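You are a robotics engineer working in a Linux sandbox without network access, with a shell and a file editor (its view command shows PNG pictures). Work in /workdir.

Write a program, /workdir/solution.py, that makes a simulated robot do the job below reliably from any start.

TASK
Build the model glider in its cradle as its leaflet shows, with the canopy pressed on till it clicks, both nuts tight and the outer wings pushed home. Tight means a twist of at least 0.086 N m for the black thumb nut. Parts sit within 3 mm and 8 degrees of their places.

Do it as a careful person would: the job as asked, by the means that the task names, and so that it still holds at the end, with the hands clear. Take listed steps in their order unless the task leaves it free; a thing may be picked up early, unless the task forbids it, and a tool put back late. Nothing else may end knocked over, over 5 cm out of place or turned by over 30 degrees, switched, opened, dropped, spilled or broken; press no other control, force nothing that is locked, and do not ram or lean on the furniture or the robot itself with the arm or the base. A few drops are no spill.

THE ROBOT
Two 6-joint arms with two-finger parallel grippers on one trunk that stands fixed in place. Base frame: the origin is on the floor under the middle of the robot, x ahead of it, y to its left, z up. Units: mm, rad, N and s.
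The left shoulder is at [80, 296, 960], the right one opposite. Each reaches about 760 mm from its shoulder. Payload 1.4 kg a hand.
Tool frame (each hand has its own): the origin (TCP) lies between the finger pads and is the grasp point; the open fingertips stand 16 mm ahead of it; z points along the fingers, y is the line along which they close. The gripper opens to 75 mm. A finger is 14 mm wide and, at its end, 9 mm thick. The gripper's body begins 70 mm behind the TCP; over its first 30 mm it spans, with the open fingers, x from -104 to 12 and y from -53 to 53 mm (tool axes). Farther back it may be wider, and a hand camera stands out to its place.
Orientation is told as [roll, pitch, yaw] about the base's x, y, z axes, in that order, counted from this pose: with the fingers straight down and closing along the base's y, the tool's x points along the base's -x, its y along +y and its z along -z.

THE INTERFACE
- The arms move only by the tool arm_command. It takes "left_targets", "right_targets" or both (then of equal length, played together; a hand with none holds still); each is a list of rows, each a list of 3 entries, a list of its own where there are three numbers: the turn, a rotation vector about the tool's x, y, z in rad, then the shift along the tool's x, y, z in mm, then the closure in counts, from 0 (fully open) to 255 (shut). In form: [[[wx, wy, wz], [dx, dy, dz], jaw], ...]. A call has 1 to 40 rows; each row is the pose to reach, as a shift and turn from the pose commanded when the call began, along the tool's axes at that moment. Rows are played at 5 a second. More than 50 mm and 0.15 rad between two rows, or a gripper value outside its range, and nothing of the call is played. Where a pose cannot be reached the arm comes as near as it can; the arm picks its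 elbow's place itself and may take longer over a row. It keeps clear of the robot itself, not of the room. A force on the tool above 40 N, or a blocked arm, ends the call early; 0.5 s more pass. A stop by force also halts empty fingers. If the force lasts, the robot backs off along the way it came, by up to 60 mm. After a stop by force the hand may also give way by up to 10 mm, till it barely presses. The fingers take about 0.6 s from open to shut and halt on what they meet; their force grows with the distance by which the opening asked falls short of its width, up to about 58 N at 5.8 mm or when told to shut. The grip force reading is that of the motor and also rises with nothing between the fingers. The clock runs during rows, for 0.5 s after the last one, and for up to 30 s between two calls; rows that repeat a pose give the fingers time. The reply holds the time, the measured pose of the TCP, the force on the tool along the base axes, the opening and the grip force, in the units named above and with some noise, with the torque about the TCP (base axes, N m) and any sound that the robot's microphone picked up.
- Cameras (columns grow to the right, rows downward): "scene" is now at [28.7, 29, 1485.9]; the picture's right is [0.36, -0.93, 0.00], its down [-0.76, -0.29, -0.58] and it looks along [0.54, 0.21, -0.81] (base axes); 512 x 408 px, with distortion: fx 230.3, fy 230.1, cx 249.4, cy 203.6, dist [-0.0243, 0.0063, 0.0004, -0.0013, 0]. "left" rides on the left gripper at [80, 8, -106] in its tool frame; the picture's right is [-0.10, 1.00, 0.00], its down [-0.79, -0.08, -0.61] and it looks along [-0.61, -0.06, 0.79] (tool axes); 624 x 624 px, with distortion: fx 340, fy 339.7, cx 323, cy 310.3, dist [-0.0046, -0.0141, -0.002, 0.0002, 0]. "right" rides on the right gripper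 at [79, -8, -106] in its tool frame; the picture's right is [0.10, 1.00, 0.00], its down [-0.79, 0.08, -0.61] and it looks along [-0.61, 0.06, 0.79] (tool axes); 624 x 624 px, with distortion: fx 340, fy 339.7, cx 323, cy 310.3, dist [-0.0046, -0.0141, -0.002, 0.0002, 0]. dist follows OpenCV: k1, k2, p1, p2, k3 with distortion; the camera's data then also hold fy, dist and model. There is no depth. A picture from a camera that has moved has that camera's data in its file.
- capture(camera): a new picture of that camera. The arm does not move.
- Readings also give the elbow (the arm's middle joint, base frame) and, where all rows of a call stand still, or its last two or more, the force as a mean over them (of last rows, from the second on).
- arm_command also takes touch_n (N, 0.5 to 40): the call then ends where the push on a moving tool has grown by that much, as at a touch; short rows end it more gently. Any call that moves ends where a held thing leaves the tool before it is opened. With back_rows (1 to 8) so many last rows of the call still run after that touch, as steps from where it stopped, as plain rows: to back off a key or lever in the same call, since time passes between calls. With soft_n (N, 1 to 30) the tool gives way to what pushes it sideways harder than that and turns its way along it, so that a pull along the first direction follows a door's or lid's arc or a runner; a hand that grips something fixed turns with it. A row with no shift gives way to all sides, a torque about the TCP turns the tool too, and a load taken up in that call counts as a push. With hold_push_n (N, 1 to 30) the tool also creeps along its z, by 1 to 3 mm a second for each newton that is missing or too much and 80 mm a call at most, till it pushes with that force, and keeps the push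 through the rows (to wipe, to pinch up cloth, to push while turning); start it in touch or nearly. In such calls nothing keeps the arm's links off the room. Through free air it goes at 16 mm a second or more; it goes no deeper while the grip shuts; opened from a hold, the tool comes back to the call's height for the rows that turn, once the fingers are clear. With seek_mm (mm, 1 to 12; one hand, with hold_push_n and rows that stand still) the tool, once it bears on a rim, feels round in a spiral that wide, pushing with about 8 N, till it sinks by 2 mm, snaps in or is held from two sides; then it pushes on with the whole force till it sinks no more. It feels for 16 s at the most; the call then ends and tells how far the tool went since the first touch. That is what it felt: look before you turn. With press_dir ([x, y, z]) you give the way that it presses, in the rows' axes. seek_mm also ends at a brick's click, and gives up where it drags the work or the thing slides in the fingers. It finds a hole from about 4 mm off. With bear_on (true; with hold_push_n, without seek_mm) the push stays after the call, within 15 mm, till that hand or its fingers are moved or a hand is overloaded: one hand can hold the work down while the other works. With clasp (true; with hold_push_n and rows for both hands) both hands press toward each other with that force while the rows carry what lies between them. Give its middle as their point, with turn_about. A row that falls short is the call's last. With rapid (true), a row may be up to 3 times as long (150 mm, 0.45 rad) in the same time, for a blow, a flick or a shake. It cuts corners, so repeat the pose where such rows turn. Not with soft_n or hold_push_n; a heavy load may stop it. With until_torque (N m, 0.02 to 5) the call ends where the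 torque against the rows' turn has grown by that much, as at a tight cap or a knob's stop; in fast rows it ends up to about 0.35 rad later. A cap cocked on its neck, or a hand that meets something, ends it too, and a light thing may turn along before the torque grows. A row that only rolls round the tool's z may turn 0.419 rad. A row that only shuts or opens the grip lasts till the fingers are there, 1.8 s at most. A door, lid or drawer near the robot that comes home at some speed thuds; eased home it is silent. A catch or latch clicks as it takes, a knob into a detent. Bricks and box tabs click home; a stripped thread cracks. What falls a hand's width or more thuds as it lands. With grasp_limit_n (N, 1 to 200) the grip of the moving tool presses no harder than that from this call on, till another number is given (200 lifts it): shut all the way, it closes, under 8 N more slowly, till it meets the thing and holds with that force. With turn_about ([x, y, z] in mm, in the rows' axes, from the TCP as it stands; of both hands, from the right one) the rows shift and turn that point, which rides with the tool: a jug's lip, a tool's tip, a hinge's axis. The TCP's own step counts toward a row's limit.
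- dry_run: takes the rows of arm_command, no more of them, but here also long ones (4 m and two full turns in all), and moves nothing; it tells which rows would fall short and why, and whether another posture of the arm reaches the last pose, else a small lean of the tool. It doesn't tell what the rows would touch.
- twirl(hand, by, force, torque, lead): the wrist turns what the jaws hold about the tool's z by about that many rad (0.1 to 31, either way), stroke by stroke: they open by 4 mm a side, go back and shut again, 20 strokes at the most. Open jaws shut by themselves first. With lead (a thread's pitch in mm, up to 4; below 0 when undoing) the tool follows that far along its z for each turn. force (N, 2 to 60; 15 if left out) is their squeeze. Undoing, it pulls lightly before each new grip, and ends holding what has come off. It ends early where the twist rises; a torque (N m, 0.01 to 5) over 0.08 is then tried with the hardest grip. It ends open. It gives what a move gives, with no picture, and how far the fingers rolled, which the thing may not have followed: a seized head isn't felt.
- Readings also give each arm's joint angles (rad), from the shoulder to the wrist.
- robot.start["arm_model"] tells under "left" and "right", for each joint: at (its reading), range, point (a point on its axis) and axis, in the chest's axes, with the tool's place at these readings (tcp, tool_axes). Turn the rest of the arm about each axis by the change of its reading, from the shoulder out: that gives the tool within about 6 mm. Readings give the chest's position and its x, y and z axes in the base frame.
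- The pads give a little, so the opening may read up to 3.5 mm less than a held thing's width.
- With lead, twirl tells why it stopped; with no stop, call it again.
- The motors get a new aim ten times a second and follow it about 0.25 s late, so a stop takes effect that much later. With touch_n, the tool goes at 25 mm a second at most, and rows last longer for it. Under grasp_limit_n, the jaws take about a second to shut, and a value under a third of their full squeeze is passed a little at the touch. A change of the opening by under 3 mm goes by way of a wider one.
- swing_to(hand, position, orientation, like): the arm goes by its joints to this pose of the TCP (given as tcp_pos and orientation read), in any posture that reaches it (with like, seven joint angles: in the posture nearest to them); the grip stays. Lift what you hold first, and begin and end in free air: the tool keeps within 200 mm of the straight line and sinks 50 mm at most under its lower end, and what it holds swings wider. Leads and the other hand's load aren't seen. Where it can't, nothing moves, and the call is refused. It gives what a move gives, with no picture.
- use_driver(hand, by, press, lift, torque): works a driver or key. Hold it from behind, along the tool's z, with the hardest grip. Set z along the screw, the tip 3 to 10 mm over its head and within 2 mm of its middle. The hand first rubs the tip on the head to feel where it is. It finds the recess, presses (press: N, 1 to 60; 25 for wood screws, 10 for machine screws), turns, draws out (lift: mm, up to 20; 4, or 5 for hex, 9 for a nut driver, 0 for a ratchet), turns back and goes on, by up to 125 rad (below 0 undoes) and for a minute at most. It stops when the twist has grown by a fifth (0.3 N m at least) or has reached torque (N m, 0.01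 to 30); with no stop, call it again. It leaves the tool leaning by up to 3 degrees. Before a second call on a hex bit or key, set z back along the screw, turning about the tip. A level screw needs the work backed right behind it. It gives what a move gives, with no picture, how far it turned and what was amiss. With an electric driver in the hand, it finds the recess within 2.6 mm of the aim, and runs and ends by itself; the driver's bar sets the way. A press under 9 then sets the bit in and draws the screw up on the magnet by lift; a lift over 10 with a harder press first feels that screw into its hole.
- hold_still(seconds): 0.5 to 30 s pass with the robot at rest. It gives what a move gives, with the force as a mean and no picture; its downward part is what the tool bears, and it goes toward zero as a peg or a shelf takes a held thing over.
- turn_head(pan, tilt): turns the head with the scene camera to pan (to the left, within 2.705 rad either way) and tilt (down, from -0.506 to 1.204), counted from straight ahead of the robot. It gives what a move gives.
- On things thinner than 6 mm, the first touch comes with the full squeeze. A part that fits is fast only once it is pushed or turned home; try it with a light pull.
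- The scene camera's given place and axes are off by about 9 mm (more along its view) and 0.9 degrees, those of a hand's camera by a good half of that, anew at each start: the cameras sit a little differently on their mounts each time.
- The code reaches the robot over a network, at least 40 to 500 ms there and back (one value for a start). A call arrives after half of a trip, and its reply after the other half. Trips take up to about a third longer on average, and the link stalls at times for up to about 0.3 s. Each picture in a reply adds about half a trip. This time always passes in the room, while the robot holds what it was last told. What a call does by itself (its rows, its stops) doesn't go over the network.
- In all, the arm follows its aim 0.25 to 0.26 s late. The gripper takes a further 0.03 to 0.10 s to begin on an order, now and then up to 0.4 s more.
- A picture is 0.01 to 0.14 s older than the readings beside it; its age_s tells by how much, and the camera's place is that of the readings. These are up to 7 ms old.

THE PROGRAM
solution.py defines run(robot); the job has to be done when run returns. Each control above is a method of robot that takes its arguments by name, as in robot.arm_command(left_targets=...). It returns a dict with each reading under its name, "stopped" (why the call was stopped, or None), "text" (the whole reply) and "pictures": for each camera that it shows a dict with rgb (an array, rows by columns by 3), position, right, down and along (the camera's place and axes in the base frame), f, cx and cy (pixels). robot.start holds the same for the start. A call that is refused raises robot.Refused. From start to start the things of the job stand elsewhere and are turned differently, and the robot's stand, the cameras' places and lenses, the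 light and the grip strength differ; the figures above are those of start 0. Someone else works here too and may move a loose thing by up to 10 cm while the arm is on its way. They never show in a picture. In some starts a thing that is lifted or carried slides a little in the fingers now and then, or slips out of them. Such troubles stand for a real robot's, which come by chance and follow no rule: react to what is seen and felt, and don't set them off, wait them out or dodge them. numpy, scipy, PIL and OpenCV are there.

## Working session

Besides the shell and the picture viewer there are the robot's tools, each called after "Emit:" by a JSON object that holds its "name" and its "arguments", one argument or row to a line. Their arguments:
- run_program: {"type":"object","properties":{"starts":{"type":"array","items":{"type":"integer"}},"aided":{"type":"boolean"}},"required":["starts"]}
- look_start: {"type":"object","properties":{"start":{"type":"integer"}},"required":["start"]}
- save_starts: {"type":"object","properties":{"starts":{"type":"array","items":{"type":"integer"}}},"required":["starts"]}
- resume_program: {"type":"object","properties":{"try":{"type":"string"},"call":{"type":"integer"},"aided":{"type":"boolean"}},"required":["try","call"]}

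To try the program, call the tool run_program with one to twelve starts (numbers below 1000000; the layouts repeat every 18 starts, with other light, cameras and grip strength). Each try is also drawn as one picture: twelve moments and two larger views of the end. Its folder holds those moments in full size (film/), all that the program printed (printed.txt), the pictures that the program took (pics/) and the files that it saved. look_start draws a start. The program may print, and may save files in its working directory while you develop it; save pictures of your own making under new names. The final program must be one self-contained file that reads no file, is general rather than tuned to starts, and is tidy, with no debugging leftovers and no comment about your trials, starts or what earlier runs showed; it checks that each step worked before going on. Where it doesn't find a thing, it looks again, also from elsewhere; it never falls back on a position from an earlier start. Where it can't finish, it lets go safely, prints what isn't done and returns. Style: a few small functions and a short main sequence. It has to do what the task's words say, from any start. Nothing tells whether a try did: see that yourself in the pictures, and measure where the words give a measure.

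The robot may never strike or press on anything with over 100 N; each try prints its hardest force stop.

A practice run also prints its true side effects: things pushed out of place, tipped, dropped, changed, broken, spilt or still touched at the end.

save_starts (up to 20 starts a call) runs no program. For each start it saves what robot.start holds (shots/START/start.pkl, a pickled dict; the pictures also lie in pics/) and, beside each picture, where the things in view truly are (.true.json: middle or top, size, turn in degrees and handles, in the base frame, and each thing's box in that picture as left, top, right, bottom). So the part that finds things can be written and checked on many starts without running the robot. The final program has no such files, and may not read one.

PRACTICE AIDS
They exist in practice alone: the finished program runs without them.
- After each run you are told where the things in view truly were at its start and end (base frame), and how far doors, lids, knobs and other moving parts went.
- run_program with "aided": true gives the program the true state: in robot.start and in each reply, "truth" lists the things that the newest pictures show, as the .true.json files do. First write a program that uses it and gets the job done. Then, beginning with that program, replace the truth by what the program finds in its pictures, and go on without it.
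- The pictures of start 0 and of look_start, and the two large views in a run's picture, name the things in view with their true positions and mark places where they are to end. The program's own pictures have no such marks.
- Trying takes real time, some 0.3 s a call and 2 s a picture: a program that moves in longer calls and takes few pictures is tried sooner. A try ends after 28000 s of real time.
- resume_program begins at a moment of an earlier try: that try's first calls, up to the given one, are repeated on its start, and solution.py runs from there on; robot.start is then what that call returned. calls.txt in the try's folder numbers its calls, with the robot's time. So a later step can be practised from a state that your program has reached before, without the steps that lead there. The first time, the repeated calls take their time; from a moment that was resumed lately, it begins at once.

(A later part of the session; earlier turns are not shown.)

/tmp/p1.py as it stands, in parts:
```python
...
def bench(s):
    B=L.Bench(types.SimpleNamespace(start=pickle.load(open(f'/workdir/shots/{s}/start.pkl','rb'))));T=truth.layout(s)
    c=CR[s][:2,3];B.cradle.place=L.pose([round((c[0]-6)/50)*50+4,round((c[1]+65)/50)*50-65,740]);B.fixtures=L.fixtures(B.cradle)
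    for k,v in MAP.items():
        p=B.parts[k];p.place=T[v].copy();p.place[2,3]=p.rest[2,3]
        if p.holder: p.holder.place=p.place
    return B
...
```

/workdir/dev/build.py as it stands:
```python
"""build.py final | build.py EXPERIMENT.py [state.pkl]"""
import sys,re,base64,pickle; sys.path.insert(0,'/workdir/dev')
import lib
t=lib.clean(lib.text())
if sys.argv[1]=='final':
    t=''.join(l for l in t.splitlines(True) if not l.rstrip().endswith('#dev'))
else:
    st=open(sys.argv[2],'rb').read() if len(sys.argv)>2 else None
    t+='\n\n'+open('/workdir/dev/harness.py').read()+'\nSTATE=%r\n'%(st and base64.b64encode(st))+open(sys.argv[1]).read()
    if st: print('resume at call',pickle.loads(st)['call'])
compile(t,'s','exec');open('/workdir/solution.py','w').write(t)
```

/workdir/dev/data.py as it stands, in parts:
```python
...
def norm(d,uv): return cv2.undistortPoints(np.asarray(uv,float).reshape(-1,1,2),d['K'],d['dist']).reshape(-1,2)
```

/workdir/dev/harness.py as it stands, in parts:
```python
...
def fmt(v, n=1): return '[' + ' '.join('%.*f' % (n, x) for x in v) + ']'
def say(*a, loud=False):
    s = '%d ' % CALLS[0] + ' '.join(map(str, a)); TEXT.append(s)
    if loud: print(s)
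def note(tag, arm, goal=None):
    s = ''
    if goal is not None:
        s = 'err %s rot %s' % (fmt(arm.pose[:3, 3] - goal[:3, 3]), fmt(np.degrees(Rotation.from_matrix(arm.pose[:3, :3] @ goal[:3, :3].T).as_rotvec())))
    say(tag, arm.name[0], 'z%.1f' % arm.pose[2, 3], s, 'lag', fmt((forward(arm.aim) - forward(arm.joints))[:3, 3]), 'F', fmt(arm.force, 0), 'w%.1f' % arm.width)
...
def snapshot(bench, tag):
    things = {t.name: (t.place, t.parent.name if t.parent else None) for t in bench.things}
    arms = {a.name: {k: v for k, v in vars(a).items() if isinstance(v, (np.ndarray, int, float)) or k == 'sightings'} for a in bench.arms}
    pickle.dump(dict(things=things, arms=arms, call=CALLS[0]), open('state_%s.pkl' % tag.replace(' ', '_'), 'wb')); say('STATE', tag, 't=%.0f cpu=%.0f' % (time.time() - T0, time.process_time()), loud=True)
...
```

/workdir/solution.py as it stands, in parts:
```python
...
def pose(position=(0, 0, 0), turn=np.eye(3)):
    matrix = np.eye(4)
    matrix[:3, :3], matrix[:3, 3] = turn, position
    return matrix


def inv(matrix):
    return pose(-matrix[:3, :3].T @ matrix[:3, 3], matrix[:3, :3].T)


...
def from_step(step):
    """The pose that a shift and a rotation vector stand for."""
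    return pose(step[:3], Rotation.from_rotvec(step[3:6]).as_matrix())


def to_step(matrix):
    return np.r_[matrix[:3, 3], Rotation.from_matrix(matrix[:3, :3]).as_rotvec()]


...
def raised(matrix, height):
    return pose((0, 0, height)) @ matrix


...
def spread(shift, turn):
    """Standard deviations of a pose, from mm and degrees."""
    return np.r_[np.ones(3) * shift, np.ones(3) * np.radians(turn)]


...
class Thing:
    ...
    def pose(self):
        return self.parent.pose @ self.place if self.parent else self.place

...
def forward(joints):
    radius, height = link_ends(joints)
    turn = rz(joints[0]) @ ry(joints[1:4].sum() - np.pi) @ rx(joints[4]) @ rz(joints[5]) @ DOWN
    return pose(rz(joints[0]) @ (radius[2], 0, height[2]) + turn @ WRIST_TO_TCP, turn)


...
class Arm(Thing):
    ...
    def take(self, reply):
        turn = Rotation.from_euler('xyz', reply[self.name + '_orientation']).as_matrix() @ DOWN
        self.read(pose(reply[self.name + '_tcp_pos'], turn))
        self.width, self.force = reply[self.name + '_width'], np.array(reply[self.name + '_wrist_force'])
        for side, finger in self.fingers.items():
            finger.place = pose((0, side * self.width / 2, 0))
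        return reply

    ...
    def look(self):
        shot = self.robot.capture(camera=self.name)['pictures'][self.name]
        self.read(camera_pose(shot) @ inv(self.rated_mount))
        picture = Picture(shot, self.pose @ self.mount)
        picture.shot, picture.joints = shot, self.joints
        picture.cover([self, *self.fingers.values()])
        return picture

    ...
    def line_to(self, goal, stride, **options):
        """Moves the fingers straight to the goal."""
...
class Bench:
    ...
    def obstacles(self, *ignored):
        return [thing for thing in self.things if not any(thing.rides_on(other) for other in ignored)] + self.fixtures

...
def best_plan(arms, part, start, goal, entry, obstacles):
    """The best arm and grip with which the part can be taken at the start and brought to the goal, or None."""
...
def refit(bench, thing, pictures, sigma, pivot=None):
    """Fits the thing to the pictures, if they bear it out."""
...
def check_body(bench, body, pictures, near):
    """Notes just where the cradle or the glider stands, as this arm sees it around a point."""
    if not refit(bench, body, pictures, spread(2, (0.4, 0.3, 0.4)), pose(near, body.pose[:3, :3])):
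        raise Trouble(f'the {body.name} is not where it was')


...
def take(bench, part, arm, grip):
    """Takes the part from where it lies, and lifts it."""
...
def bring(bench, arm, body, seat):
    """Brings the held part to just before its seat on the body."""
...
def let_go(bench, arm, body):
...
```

View /tmp/m1.png

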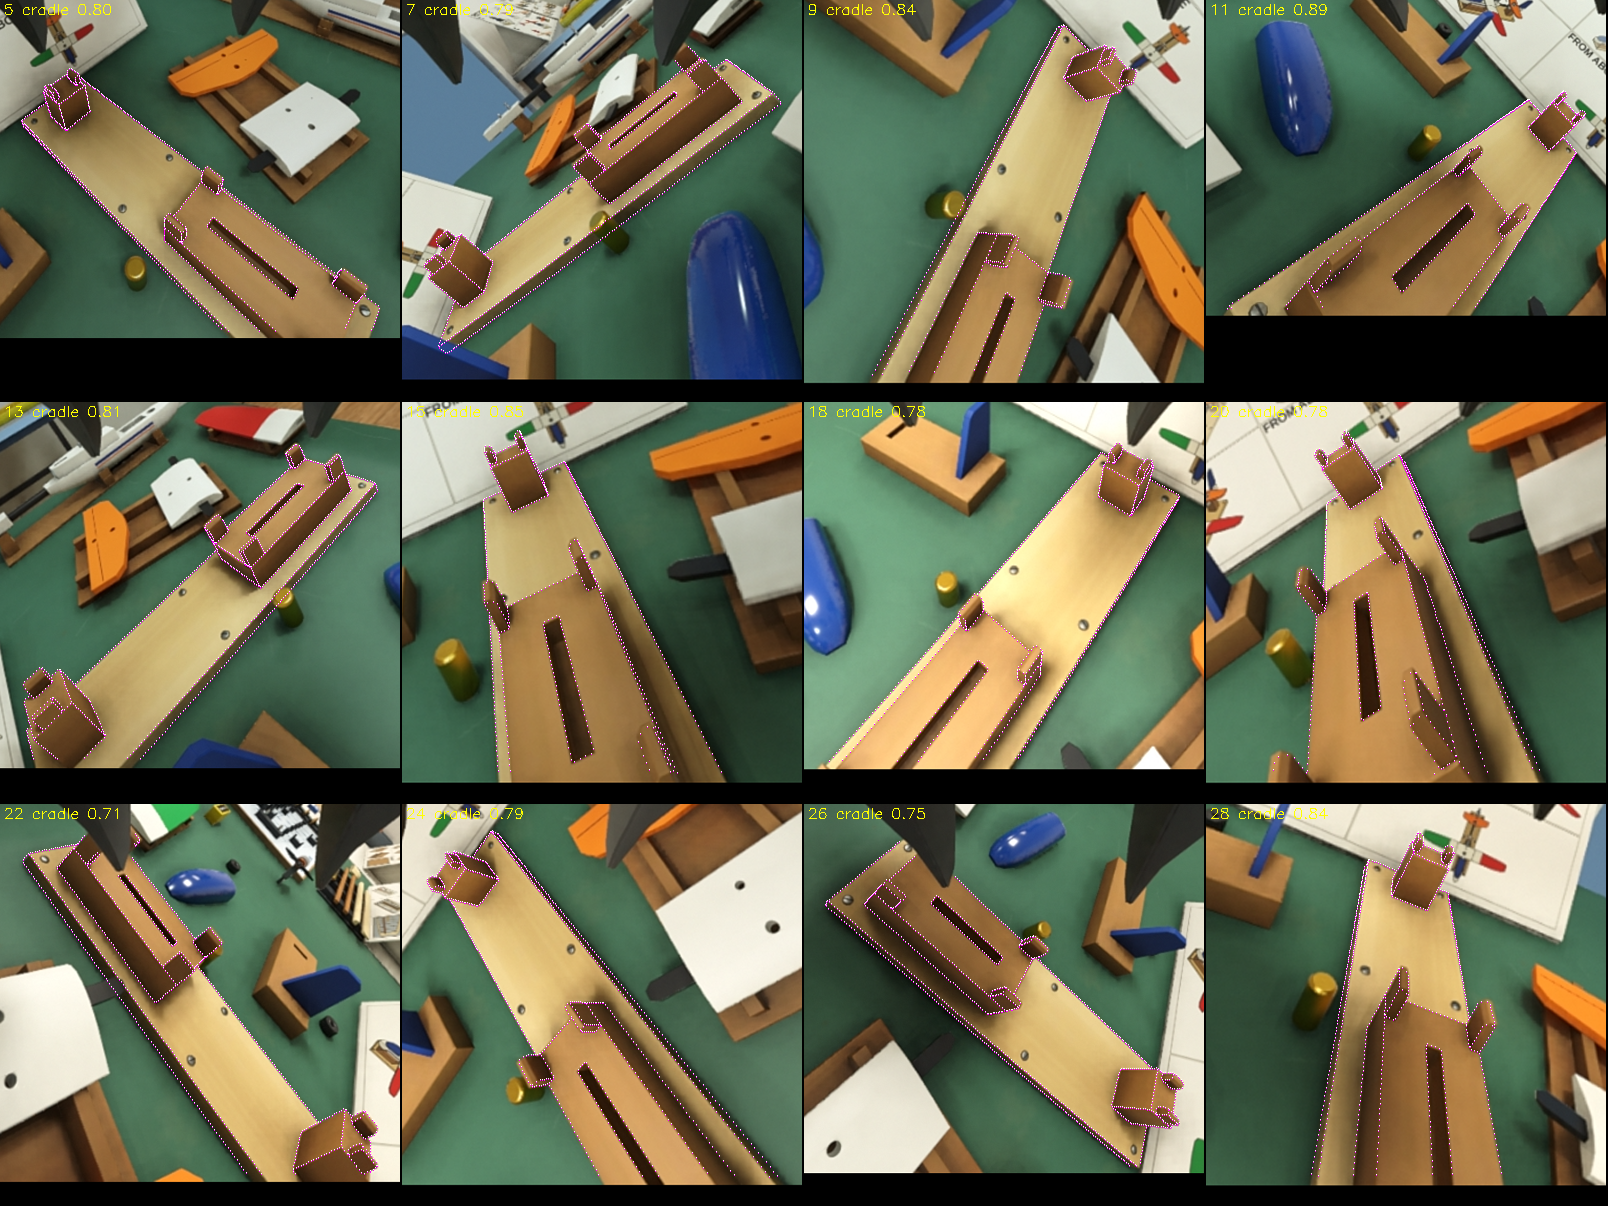

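```bash
cd /workdir
cat > dev/x1.py <<'E'
def lower(arm, goal, extra):
    start = arm.pose; lag0 = (forward(arm.aim) - forward(arm.joints))[2, 3]
    goal = raised(goal, -extra); step = to_step(inv(start) @ goal)
    for share in np.linspace(0, 1, int(norm(step[:3]) / 2) + 2)[1:]:
        arm.line_to(start @ from_step(share * step), 15)
        note('lower', arm, start @ from_step(share * step))
        if (forward(arm.aim) - forward(arm.joints))[2, 3] < lag0 - 6: break
    say('short by %.1f' % (arm.pose[2, 3] - goal[2, 3] - extra), loud=True)
def experiment(bench):
    for name in ('fuselage', 'battery', 'weight', 'canopy'):
        part = bench.parts[name]
        plan = best_plan(bench.arms, part, part.pose, part.goal, part.entry, bench.obstacles(part)); arm = plan.arm
        say('PLAN', name, arm.name, plan.cost, loud=True)
        seat = inv(part.body.pose) @ plan.goal
        take(bench, part, arm, plan.grip)
        bring(bench, arm, part.body, seat)
        snapshot(bench, 'over ' + name)
        lower(arm, part.body.pose @ seat @ inv(part.place), 6)
        arm.look()
        let_go(bench, arm, part.body)
        p = arm.look()
        if name != 'fuselage': check_body(bench, bench.parts['fuselage'], [p], part.pose[:3, 3])
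        refit(bench, part, [p], spread((2, 2, 4), 2))
        say('rel', fmt(to_step(part.place) * [1, 1, 1, 57, 57, 57]), loud=True)
        snapshot(bench, name)
E
python3 dev/build.py dev/x1.py runs/010_start14/state_surveyed.pkl; tail -2 runs/010_start14/calls.txt
```

```text
resume at call 52
51 215.8 s arm_command
52 215.9 s capture
```

Emit:
{"name": "resume_program", "arguments": {
  "try": "010_start14",
  "call": 52
}}

```text
start 14: the program ran to its end; ended at 469 s after 237 calls; force stops 0; side effects: none; picture: runs/011_start14/film.png
truly, at the start (base frame, mm): white fuselage middle [434.0, -367.0, 783.0], turned -85.0 degrees; brass nose weight middle [412.0, -18.0, 752.0], turned 35.0 degrees; yellow flight battery middle [278.0, 230.0, 752.0], turned 5.0 degrees; white wing centre middle [380.0, -193.0, 763.0], turned -105.0 degrees; orange tailplane middle [464.0, -216.0, 761.0], turned -105.0 degrees; grey motor pod middle [410.0, 271.0, 769.0], turned 176.0 degrees; blue fin middle [496.0, 38.0, 782.0], turned -84.0 degrees; red outer wing middle [257.0, -231.0, 763.0], turned -86.0 degrees; green outer wing middle [263.0, 89.0, 763.0], turned -81.0 degrees; blue canopy middle [359.0, 57.0, 751.0], turned -16.0 degrees; black thumb nut middle [357.0, 161.0, 745.0], turned -165.0 degrees; black thumb nut middle [546.0, 84.0, 745.0], turned 158.0 degrees; red wing's holder middle [257.0, -219.0, 749.0], turned -86.0 degrees; tailplane holder middle [423.0, -205.0, 749.0], turned -105.0 degrees; wing jig middle [339.0, 530.0, 763.0], turned -90.0 degrees; fuselage holder middle [440.0, -367.0, 756.0], turned -85.0 degrees
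truly, at the end (base frame, mm): white fuselage middle [418.0, -70.0, 798.0], turned -90.0 degrees; brass nose weight middle [291.0, -70.0, 798.0], turned -62.0 degrees; yellow flight battery middle [326.0, -70.0, 798.0], turned 90.0 degrees; white wing centre middle [380.0, -193.0, 763.0], turned -105.0 degrees; orange tailplane middle [464.0, -216.0, 761.0], turned -105.0 degrees; grey motor pod middle [410.0, 271.0, 769.0], turned 176.0 degrees; blue fin middle [496.0, 38.0, 782.0], turned -84.0 degrees; red outer wing middle [257.0, -231.0, 763.0], turned -86.0 degrees; green outer wing middle [263.0, 89.0, 763.0], turned -81.0 degrees; blue canopy middle [310.0, -70.0, 811.0], turned -91.0 degrees; black thumb nut middle [357.0, 161.0, 745.0], turned -165.0 degrees; black thumb nut middle [546.0, 84.0, 745.0], turned 158.0 degrees; green wing's holder middle [264.0, 77.0, 749.0], turned -81.0 degrees; red wing's holder middle [257.0, -219.0, 749.0], turned -86.0 degrees; tailplane holder middle [423.0, -205.0, 749.0], turned -105.0 degrees; fin holder middle [483.0, 77.0, 750.0], turned -84.0 degrees
52 PLAN fuselage right 1.1609952354510507
91 STATE over fuselage t=44 cpu=5
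99 short by 1.1
106 rel [4.8 0.1 31.1 -0.7 0.2 -0.2]
106 STATE fuselage t=56 cpu=6
106 PLAN battery left 1.8476003345791518
146 STATE over battery t=104 cpu=9
156 short by 1.7
167 rel [-34.2 -0.4 15.0 0.2 -0.2 0.2]
167 STATE battery t=121 cpu=10
167 PLAN weight right 2.1766503056971787
213 STATE over weight t=173 cpu=14
224 short by -0.9
232 rel [-68.1 -0.4 13.9 0.1 0.1 -59.9]
232 STATE weight t=188 cpu=15
232 PLAN canopy right 2.1009661130486954
270 STATE over canopy t=224 cpu=17
282 short by -4.7
289 rel [-48.8 0.8 25.2 -0.1 -0.5 -0.7]
289 STATE canopy t=240 cpu=18
```

```bash
cd /workdir; cut -c1-150 runs/011_start14/notes.txt | awk '$1<=167' | grep -v PLAN | sed -n '1,200p' | grep -v "^[0-9]* glide" | head -75
```

```text
55 FIT fuselage q0.91 at [386.2 -364.3 753.5] [-0.2 0.2 5.0] moved [-1.7 -3.3 -2.7] [-0.2 0.2 -0.5]
60  s r z800.9 err [-1.2 0.3 -0.5] rot [0.2 0.3 -0.0] lag [2.0 0.6 -0.9] F [-1 1 -0] w48.1
61  s r z800.9 err [0.5 0.2 -0.6] rot [-0.1 -0.0 -0.1] lag [1.5 0.4 -0.2] F [-1 2 -0] w48.1
61 settled r z800.9 err [0.5 0.2 -0.6] rot [-0.1 -0.0 -0.1] lag [1.5 0.4 -0.2] F [-1 2 -0] w48.1
62 FIT fuselage q0.86 at [386.4 -364.4 753.6] [-0.4 0.1 5.1] moved [0.2 0.2 -2.5] [-0.4 0.1 0.0]
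67  s r z783.5 err [0.4 0.1 -0.1] rot [-0.0 0.1 0.0] lag [-1.5 0.3 -2.6] F [0 0 0] w44.0
67 settled r z783.5 err [0.4 0.1 -0.1] rot [-0.0 0.1 0.0] lag [-1.5 0.3 -2.6] F [0 0 0] w44.0
68 shut r z783.5 err [0.6 0.2 -0.1] rot [-0.0 0.1 0.0] lag [-1.7 0.2 -2.6] F [0 -1 2] w34.8
71 settled r z797.6 err [-0.4 0.5 0.1] rot [-0.0 0.1 0.1] lag [3.7 -0.9 3.4] F [1 -1 -2] w34.8
73 FIT fuselage q0.71 at [385.4 -363.9 797.9] [-0.6 0.8 5.2] moved [-0.4 0.0 -0.2] [-0.2 0.7 0.2]
75 FIT fuselage q0.71 at [372.5 -60.5 824.2] [0.5 -0.4 0.5] moved [0.1 -0.0 -0.1] [-0.0 -0.0 -0.0]
75 FIT cradle q0.95 at [366.1 -60.3 739.6] [0.2 0.0 0.7] moved [-0.0 1.0 -0.4] [0.2 0.0 0.2]
79  s r z823.3 err [0.0 -0.8 -0.9] rot [-0.1 0.0 0.0] lag [0.3 1.6 -1.0] F [1 0 0] w34.8
80  s r z823.1 err [-0.4 0.2 -1.1] rot [-0.1 0.0 0.1] lag [0.7 1.4 0.1] F [-0 -1 0] w34.8
81  s r z823.3 err [-0.4 -0.0 -0.9] rot [-0.1 0.0 0.1] lag [1.1 1.4 1.0] F [-1 -0 -0] w34.8
82  s r z823.7 err [-0.3 -0.3 -0.5] rot [0.1 0.1 0.1] lag [1.3 1.7 1.5] F [0 0 -1] w34.8
82 settled r z823.7 err [-0.3 -0.3 -0.5] rot [0.1 0.1 0.1] lag [1.3 1.7 1.5] F [0 0 -1] w34.8
83 FIT fuselage q0.71 at [370.7 -60.7 794.4] [0.3 0.0 0.7] moved [-0.0 -0.0 0.1] [0.0 -0.1 -0.0]
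83 FIT cradle q0.96 at [366.7 -60.3 739.1] [0.5 -0.1 0.6] moved [0.6 -0.1 -0.3] [0.3 -0.1 -0.0]
86  s r z810.3 err [-0.6 -0.0 -1.4] rot [-0.0 0.0 -0.1] lag [1.5 1.3 1.1] F [1 1 -1] w34.8
87  s r z810.2 err [-0.6 -0.6 -1.5] rot [-0.1 0.2 -0.0] lag [2.0 1.9 2.6] F [-0 1 -1] w34.8
88  s r z811.3 err [-0.8 0.7 -0.4] rot [-0.2 0.2 0.1] lag [2.8 1.1 3.0] F [1 0 -2] w34.8
89  s r z811.8 err [0.6 -0.4 0.2] rot [0.0 -0.0 -0.1] lag [2.1 1.5 2.8] F [0 0 -0] w34.8
90  s r z811.7 err [0.5 -0.1 0.1] rot [0.0 -0.0 -0.1] lag [1.6 1.6 2.7] F [-0 1 -1] w34.8
91  s r z811.2 err [-0.9 -0.0 -0.5] rot [-0.0 0.2 -0.1] lag [2.4 1.6 3.2] F [-0 -0 -1] w34.8
91 settled r z811.2 err [-0.9 -0.0 -0.5] rot [-0.0 0.2 -0.1] lag [2.4 1.6 3.2] F [-0 -0 -1] w34.8
91 STATE over fuselage t=44 cpu=5
92 lower r z811.0 err [0.4 0.3 1.6] rot [0.1 -0.1 0.0] lag [2.0 1.3 1.6] F [0 -0 -0] w34.8
93 lower r z809.7 err [0.6 -0.0 2.2] rot [0.3 -0.3 0.0] lag [1.3 1.3 -0.7] F [0 0 -0] w34.8
94 lower r z805.1 err [-1.2 0.2 -0.5] rot [-0.2 0.1 0.3] lag [2.5 1.0 -0.2] F [-1 -2 0] w34.8
95 lower r z802.4 err [-0.3 -0.6 -1.3] rot [-0.0 0.2 -0.0] lag [2.7 1.6 1.2] F [-2 -1 -1] w34.8
96 lower r z802.5 err [-0.1 -0.3 0.6] rot [-0.1 0.2 -0.0] lag [2.7 1.9 0.6] F [1 -1 -0] w34.8
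97 lower r z800.1 err [0.3 -0.1 0.0] rot [0.2 0.1 -0.1] lag [2.4 2.0 0.6] F [2 2 1] w34.8
98 lower r z799.8 err [-0.6 0.7 1.6] rot [0.1 0.1 0.1] lag [3.0 1.3 -0.9] F [-1 -2 1] w34.8
99 lower r z799.8 err [-0.5 0.4 3.4] rot [0.1 0.0 0.1] lag [3.5 0.8 -4.3] F [0 0 4] w34.8
99 short by 1.1
101 open r z798.8  lag [0.9 -0.9 -3.5] F [1 0 1] w45.9
103 settled r z815.0 err [-0.0 0.4 0.3] rot [-0.3 0.4 0.1] lag [2.8 -0.4 4.0] F [-1 -0 -2] w45.9
106 FIT fuselage q0.84 at [371.4 -60.4 770.2] [-0.2 0.1 0.4] moved [0.7 -0.3 -0.5] [-0.8 0.2 -0.2]
106 rel [4.8 0.1 31.1 -0.7 0.2 -0.2]
106 STATE fuselage t=56 cpu=6
110 FIT battery q0.83 at [284.7 237.2 740.0] [-0.0 0.0 -85.2] moved [1.2 -3.3 -0.0] [-0.0 0.0 -1.2]
114 settled l z791.7 err [-0.3 -0.0 0.4] rot [0.1 0.2 -0.1] lag [-0.4 -0.3 -1.9] F [0 -0 1] w30.4
115 FIT battery q0.77 at [284.4 237.6 740.1] [0.1 0.1 -85.4] moved [-0.3 0.4 0.1] [0.1 0.0 -0.2]
120  s l z772.5 err [-1.5 0.4 -0.9] rot [0.0 0.0 -0.1] lag [1.3 -0.2 -0.3] F [1 1 0] w25.4
121  s l z772.6 err [-0.3 0.9 -0.8] rot [0.0 0.0 -0.0] lag [1.6 -1.1 0.5] F [-1 1 -0] w25.4
122  s l z773.1 err [-0.2 0.4 -0.3] rot [0.0 0.1 -0.1] lag [1.8 -1.5 0.8] F [-1 0 -1] w25.4
123  s l z773.2 err [-0.2 0.3 -0.2] rot [-0.1 0.1 0.3] lag [1.9 -1.7 1.0] F [-1 0 0] w25.4
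123 settled l z773.2 err [-0.2 0.3 -0.2] rot [-0.1 0.1 0.3] lag [1.9 -1.7 1.0] F [-1 0 0] w25.4
124 shut l z773.2 err [-0.3 0.1 -0.2] rot [0.2 0.2 0.4] lag [2.0 -1.5 1.0] F [-0 -0 1] w17.0
127 settled l z786.3 err [-1.6 0.7 -0.9] rot [0.1 0.4 -0.0] lag [3.2 -2.0 2.3] F [-0 0 -0] w17.0
129 FIT battery q0.84 at [282.3 237.3 783.1] [-1.7 -1.5 -85.8] moved [0.1 0.2 0.5] [-2.3 -0.3 -0.4]
131 FIT battery q0.84 at [336.8 -60.3 841.5] [-1.1 -1.0 0.8] moved [-0.4 -0.1 -1.4] [-0.4 -1.0 0.5]
131 FIT fuselage q0.86 at [370.7 -62.4 771.1] [-0.1 0.4 -0.0] moved [-0.6 -2.5 0.5] [0.1 0.3 -0.4]
135  s l z848.8 err [-0.2 -0.4 -1.0] rot [0.3 0.0 -0.1] lag [1.0 -2.1 0.0] F [-2 3 -2] w17.1
136  s l z849.6 err [1.2 -1.8 -0.2] rot [-0.3 0.1 -0.0] lag [-0.2 -0.2 0.2] F [1 -0 -1] w17.1
137  s l z847.0 err [-1.7 1.3 -2.8] rot [0.3 0.2 -0.1] lag [1.4 -1.5 3.1] F [3 -3 0] w17.1
138  s l z849.6 err [-0.6 0.1 -0.2] rot [0.1 0.1 -0.0] lag [1.9 -1.6 3.3] F [2 -2 -0] w17.1
138 settled l z849.6 err [-0.6 0.1 -0.2] rot [0.1 0.1 -0.0] lag [1.9 -1.6 3.3] F [2 -2 -0] w17.1
139 FIT battery q0.83 at [335.8 -62.3 815.0] [-0.0 0.7 -0.0] moved [0.2 -0.0 -0.4] [-0.1 0.4 -0.0]
139 FIT fuselage q0.81 at [370.3 -62.4 771.3] [0.1 0.5 -0.0] moved [-0.4 -0.1 0.1] [0.2 0.1 0.0]
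141  s l z838.1 err [0.5 0.4 -0.4] rot [-0.0 -0.1 -0.0] lag [-0.4 0.4 -2.7] F [-1 0 0] w17.1
142  s l z838.2 err [0.5 0.4 -0.3] rot [-0.0 -0.1 -0.0] lag [-1.0 -0.0 -2.5] F [-0 -0 -1] w17.1
143  s l z838.0 err [-0.5 -0.4 -0.5] rot [-0.0 -0.0 -0.1] lag [-0.5 0.4 -2.0] F [0 -0 1] w17.1
144  s l z837.6 err [-0.6 0.1 -0.8] rot [0.1 0.0 -0.0] lag [0.1 0.4 -1.2] F [1 1 0] w17.1
145  s l z837.8 err [0.4 0.8 -0.6] rot [-0.1 0.1 0.4] lag [-0.4 -0.4 -0.5] F [1 -3 0] w17.1
146  s l z837.5 err [-0.6 0.1 -0.9] rot [0.3 0.1 0.0] lag [0.2 -0.4 0.4] F [0 0 -0] w17.1
146 settled l z837.5 err [-0.6 0.1 -0.9] rot [0.3 0.1 0.0] lag [0.2 -0.4 0.4] F [0 0 -0] w17.1
146 STATE over battery t=104 cpu=9
147 lower l z837.4 err [0.3 0.3 1.8] rot [0.0 0.0 0.0] lag [-0.2 -0.7 -1.4] F [1 -0 1] w17.1
148 lower l z834.9 err [1.5 0.1 1.2] rot [-0.1 -0.1 0.2] lag [-1.7 -0.7 -2.6] F [1 -3 -0] w17.1
149 lower l z832.3 err [-0.4 -1.1 0.5] rot [-0.2 -0.1 -0.0] lag [-1.4 0.5 -3.2] F [-0 -0 1] w17.1
150 lower l z827.9 err [-0.3 0.5 -1.9] rot [-0.0 -0.1 0.1] lag [-1.2 0.1 -1.3] F [-2 1 -0] w17.1
151 lower l z826.7 err [-0.9 0.7 -1.2] rot [0.4 0.2 -0.3] lag [-0.3 -0.5 -0.1] F [-3 4 -0] w17.1
152 lower l z827.0 err [-0.2 -0.4 1.0] rot [0.3 0.1 -0.2] lag [-0.2 -0.1 -1.1] F [1 0 0] w17.1
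```

```bash
cd /workdir; cut -c1-190 runs/011_start14/notes.txt | awk '$1>=232' | grep -v "^[0-9]* glide\|  s "; python3 dev/fits.py 011_start14 50 300 "" 320
```

```text
232 FIT fuselage q0.79 at [369.7 -60.0 770.7] [-0.1 0.5 0.3] moved [0.8 -0.3 -0.4] [-0.0 -0.1 -0.2]
232 FIT weight q0.81 at [301.7 -60.8 785.2] [-0.2 0.5 -59.8] moved [0.2 0.2 -0.2] [-0.0 0.2 0.0]
232 rel [-68.1 -0.4 13.9 0.1 0.1 -59.9]
232 STATE weight t=188 cpu=15
232 PLAN canopy right 2.1009661130486954
235 FIT canopy q0.82 at [367.4 67.9 740.5] [0.0 -0.0 74.2] moved [-0.5 1.9 0.5] [0.0 -0.0 0.3]
244 settled r z778.5 err [-0.4 -0.3 0.7] rot [-0.2 0.1 -0.0] lag [1.5 0.8 4.0] F [1 1 -1] w46.8
245 FIT canopy q0.55 at [367.6 69.1 739.8] [-0.0 -0.0 74.2] moved [0.3 1.1 -0.2] [-0.0 -0.0 0.0]
250 settled r z758.7 err [-0.0 -0.2 -0.4] rot [-0.1 0.1 0.0] lag [0.6 0.7 -2.0] F [-1 0 0] w41.9
251 shut r z758.0 err [-0.4 -0.7 -1.0] rot [-0.1 0.1 0.0] lag [1.0 1.2 -1.3] F [-1 0 0] w33.1
254 settled r z772.1 err [-0.8 -1.8 0.1] rot [-0.3 0.2 0.1] lag [1.2 3.3 5.5] F [-2 -2 -0] w33.1
256 FIT canopy q0.62 at [365.2 66.3 783.3] [-1.1 1.3 74.2] moved [-0.3 -1.5 0.0] [-1.1 0.2 -0.1]
258 FIT canopy q0.53 at [320.1 -57.2 861.3] [1.0 -2.1 0.6] moved [-0.9 -0.0 -0.8] [0.2 -2.0 0.2]
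258 FIT fuselage q0.78 at [368.7 -61.0 772.5] [-0.0 0.8 0.4] moved [-0.9 -0.9 1.5] [0.0 0.3 0.1]
262 settled r z850.9 err [0.2 0.0 -0.8] rot [-0.1 -0.1 0.1] lag [-0.6 0.0 -1.8] F [-0 -1 1] w33.1
263 FIT canopy q0.56 at [318.6 -60.8 833.1] [-0.0 1.3 0.8] moved [-0.3 0.1 0.7] [0.0 0.6 0.2]
263 FIT fuselage q0.67 at [368.2 -60.9 772.6] [-0.1 0.8 0.4] moved [-0.5 0.2 0.1] [-0.1 0.0 -0.0]
270 settled r z839.1 err [-0.4 -0.6 -0.2] rot [-0.0 0.0 0.1] lag [0.4 1.5 2.1] F [0 0 -1] w33.1
270 STATE over canopy t=224 cpu=17
271 lower r z838.8 err [-0.0 0.1 1.8] rot [0.1 -0.0 0.0] lag [0.4 1.4 0.3] F [0 -0 0] w33.1
272 lower r z837.7 err [1.7 1.6 2.6] rot [0.2 -0.5 -0.0] lag [-1.3 -0.2 -2.5] F [-1 1 -0] w33.1
273 lower r z833.6 err [-0.4 -0.1 0.5] rot [0.0 -0.2 -0.1] lag [-1.0 -0.2 -3.0] F [0 0 0] w33.1
274 lower r z830.2 err [-1.2 -0.6 -1.0] rot [-0.1 -0.1 0.0] lag [0.2 0.4 -2.0] F [-0 0 -1] w33.1
275 lower r z829.0 err [-0.2 -0.4 -0.1] rot [-0.1 -0.2 -0.0] lag [0.4 0.7 -2.0] F [-0 0 0] w33.1
276 lower r z825.9 err [-0.4 -0.7 -1.2] rot [-0.1 0.4 0.2] lag [0.8 1.4 -0.7] F [-1 -1 2] w33.1
277 lower r z824.8 err [-0.1 0.0 -0.3] rot [-0.2 0.4 0.2] lag [0.8 1.4 -0.3] F [-0 1 0] w33.1
278 lower r z824.4 err [1.5 1.6 1.2] rot [0.2 -0.1 -0.1] lag [-0.7 -0.2 -1.5] F [1 0 1] w33.1
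279 lower r z819.9 err [-1.1 -0.6 -1.4] rot [0.1 -0.1 -0.0] lag [0.3 0.4 -0.2] F [-0 2 0] w33.1
280 lower r z819.6 err [-0.9 -1.0 0.4] rot [0.1 0.1 -0.1] lag [1.2 1.4 -0.5] F [-1 -2 -0] w33.1
281 lower r z817.7 err [1.8 0.7 0.5] rot [-0.2 -0.0 -0.0] lag [-0.7 0.7 -1.0] F [-1 -1 -0] w33.1
282   >> arm_command None | heard: snap
282 lower r z816.6 err [1.2 1.6 1.3] rot [-0.0 -0.3 -0.0] lag [-1.8 -1.0 -2.4] F [-0 1 3] w33.1
282 short by -4.7
284 open r z814.2  lag [0.3 0.7 0.1] F [-0 -1 0] w44.5
286 settled r z829.8 err [1.5 -0.0 -0.4] rot [-0.1 0.2 -0.1] lag [-0.0 1.5 3.2] F [1 1 -1] w44.5
289 FIT fuselage q0.69 at [367.9 -59.9 772.3] [-0.0 0.8 0.7] moved [-0.4 1.3 -0.3] [0.1 -0.0 0.3]
289 FIT canopy q0.80 at [319.4 -59.7 798.2] [-0.1 0.2 -0.0] moved [-0.1 -0.9 -0.3] [-0.1 -0.3 -0.7]
289 rel [-48.8 0.8 25.2 -0.1 -0.5 -0.7]
289 STATE canopy t=240 cpu=18
```

View /tmp/m1.png

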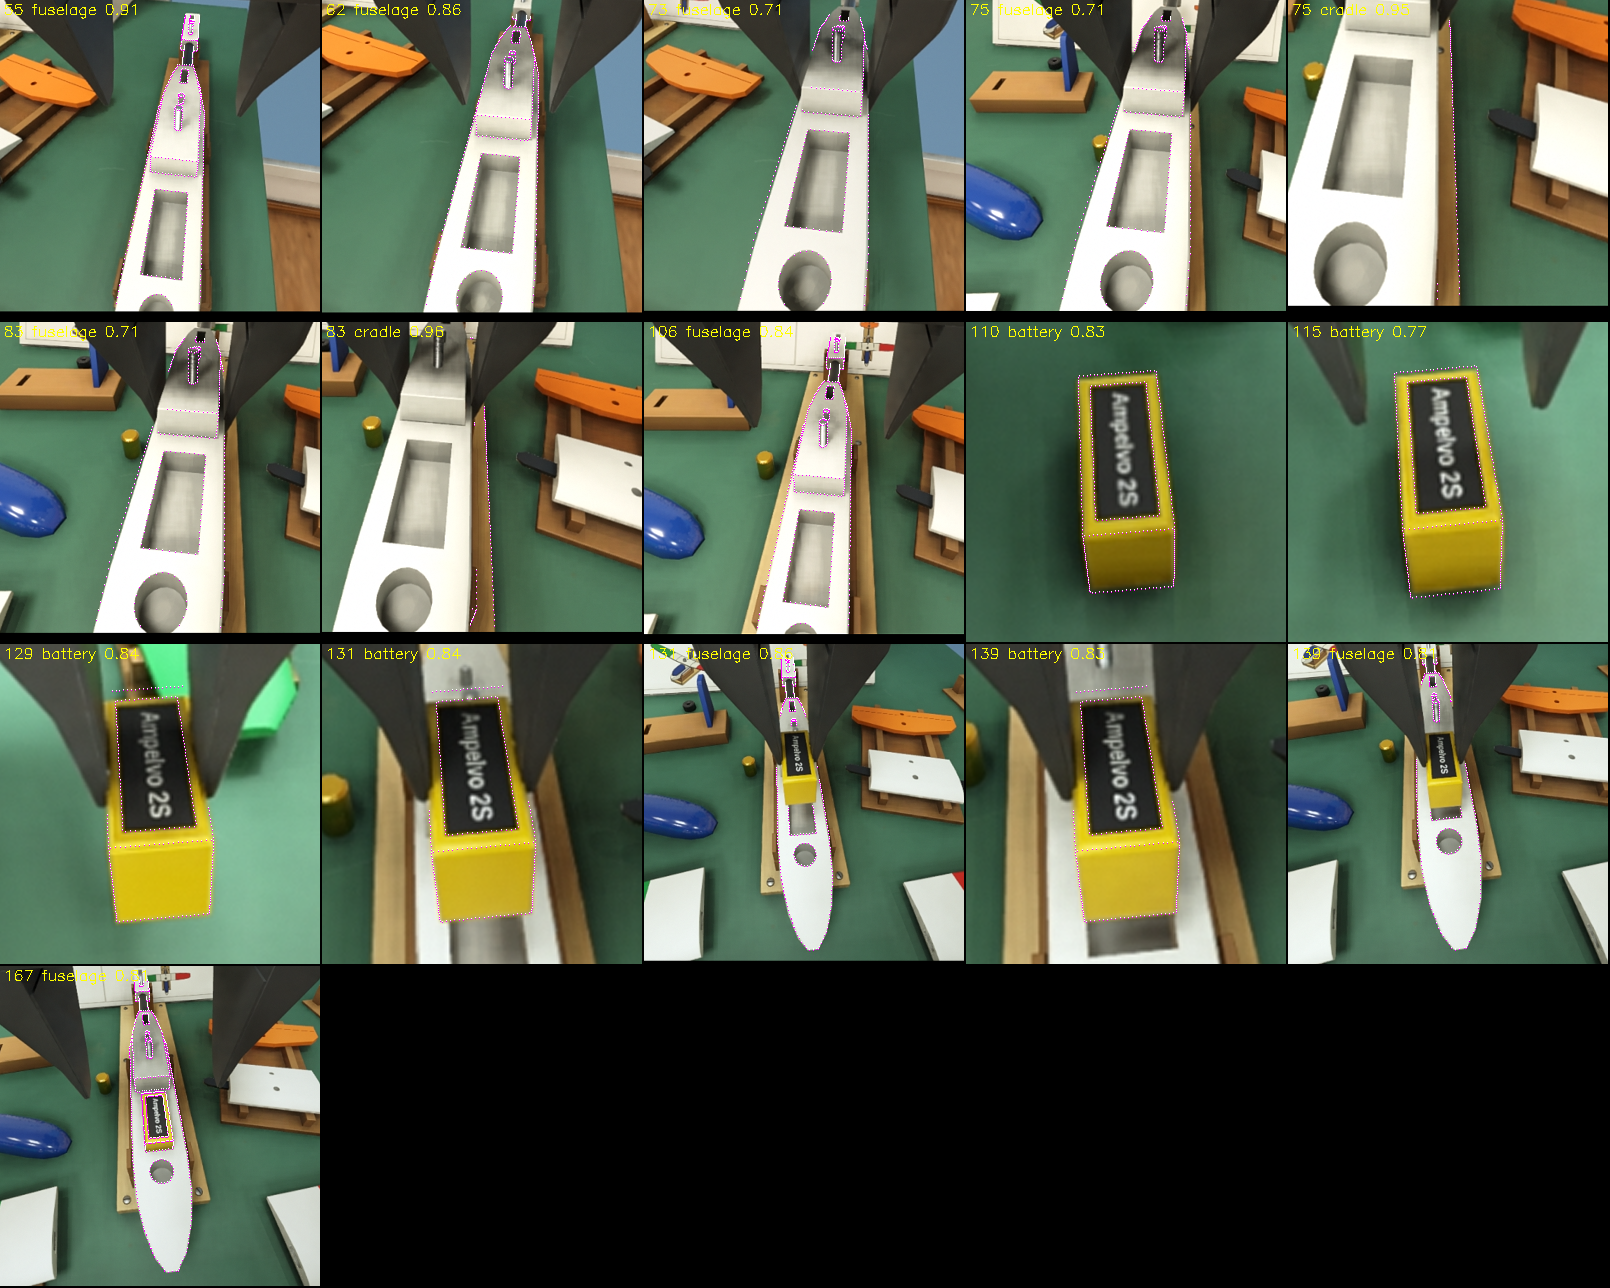

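```bash
cd /workdir; ls; ls src dev runs; wc -l src/*.py
```

```text
dev
pics
runs
shots
solution.py
src
start0
dev:
ba.py
ba_008_start14.pkl
base0.py
base1.py
build.py
cal14.pkl
cal14.py
cams14.pkl
cams14_0.pkl
cams14_1.pkl
data.py
errfit.py
fits.py
geo.py
grip.pkl
harness.py
kin.py
kin0.py
lib.py
models_fit.py
models_fit2.py
models_src.py
mont.py
ov.py
plot.py
poses14.pkl
poses14_1.pkl
refine.py
refine2.py
sfm.py
shapes.py
survey.py
truth.py
x1.py
x_survey.py

runs:
002_start1
003_start7
004_start7
005_start14
005_start7
006_start7
007_start14
008_start14
009_start14
010_start14
010_start3
011_start14

src:
00_head.py
10_geometry.py
20_models.py
30_vision.py
40_arm.py
45_parts.py
50_bench.py
55_plan.py
60_skills.py
   16 src/00_head.py
  149 src/10_geometry.py
  166 src/20_models.py
  218 src/30_vision.py
  173 src/40_arm.py
   65 src/45_parts.py
  161 src/50_bench.py
   81 src/55_plan.py
   93 src/60_skills.py
 1122 total
```

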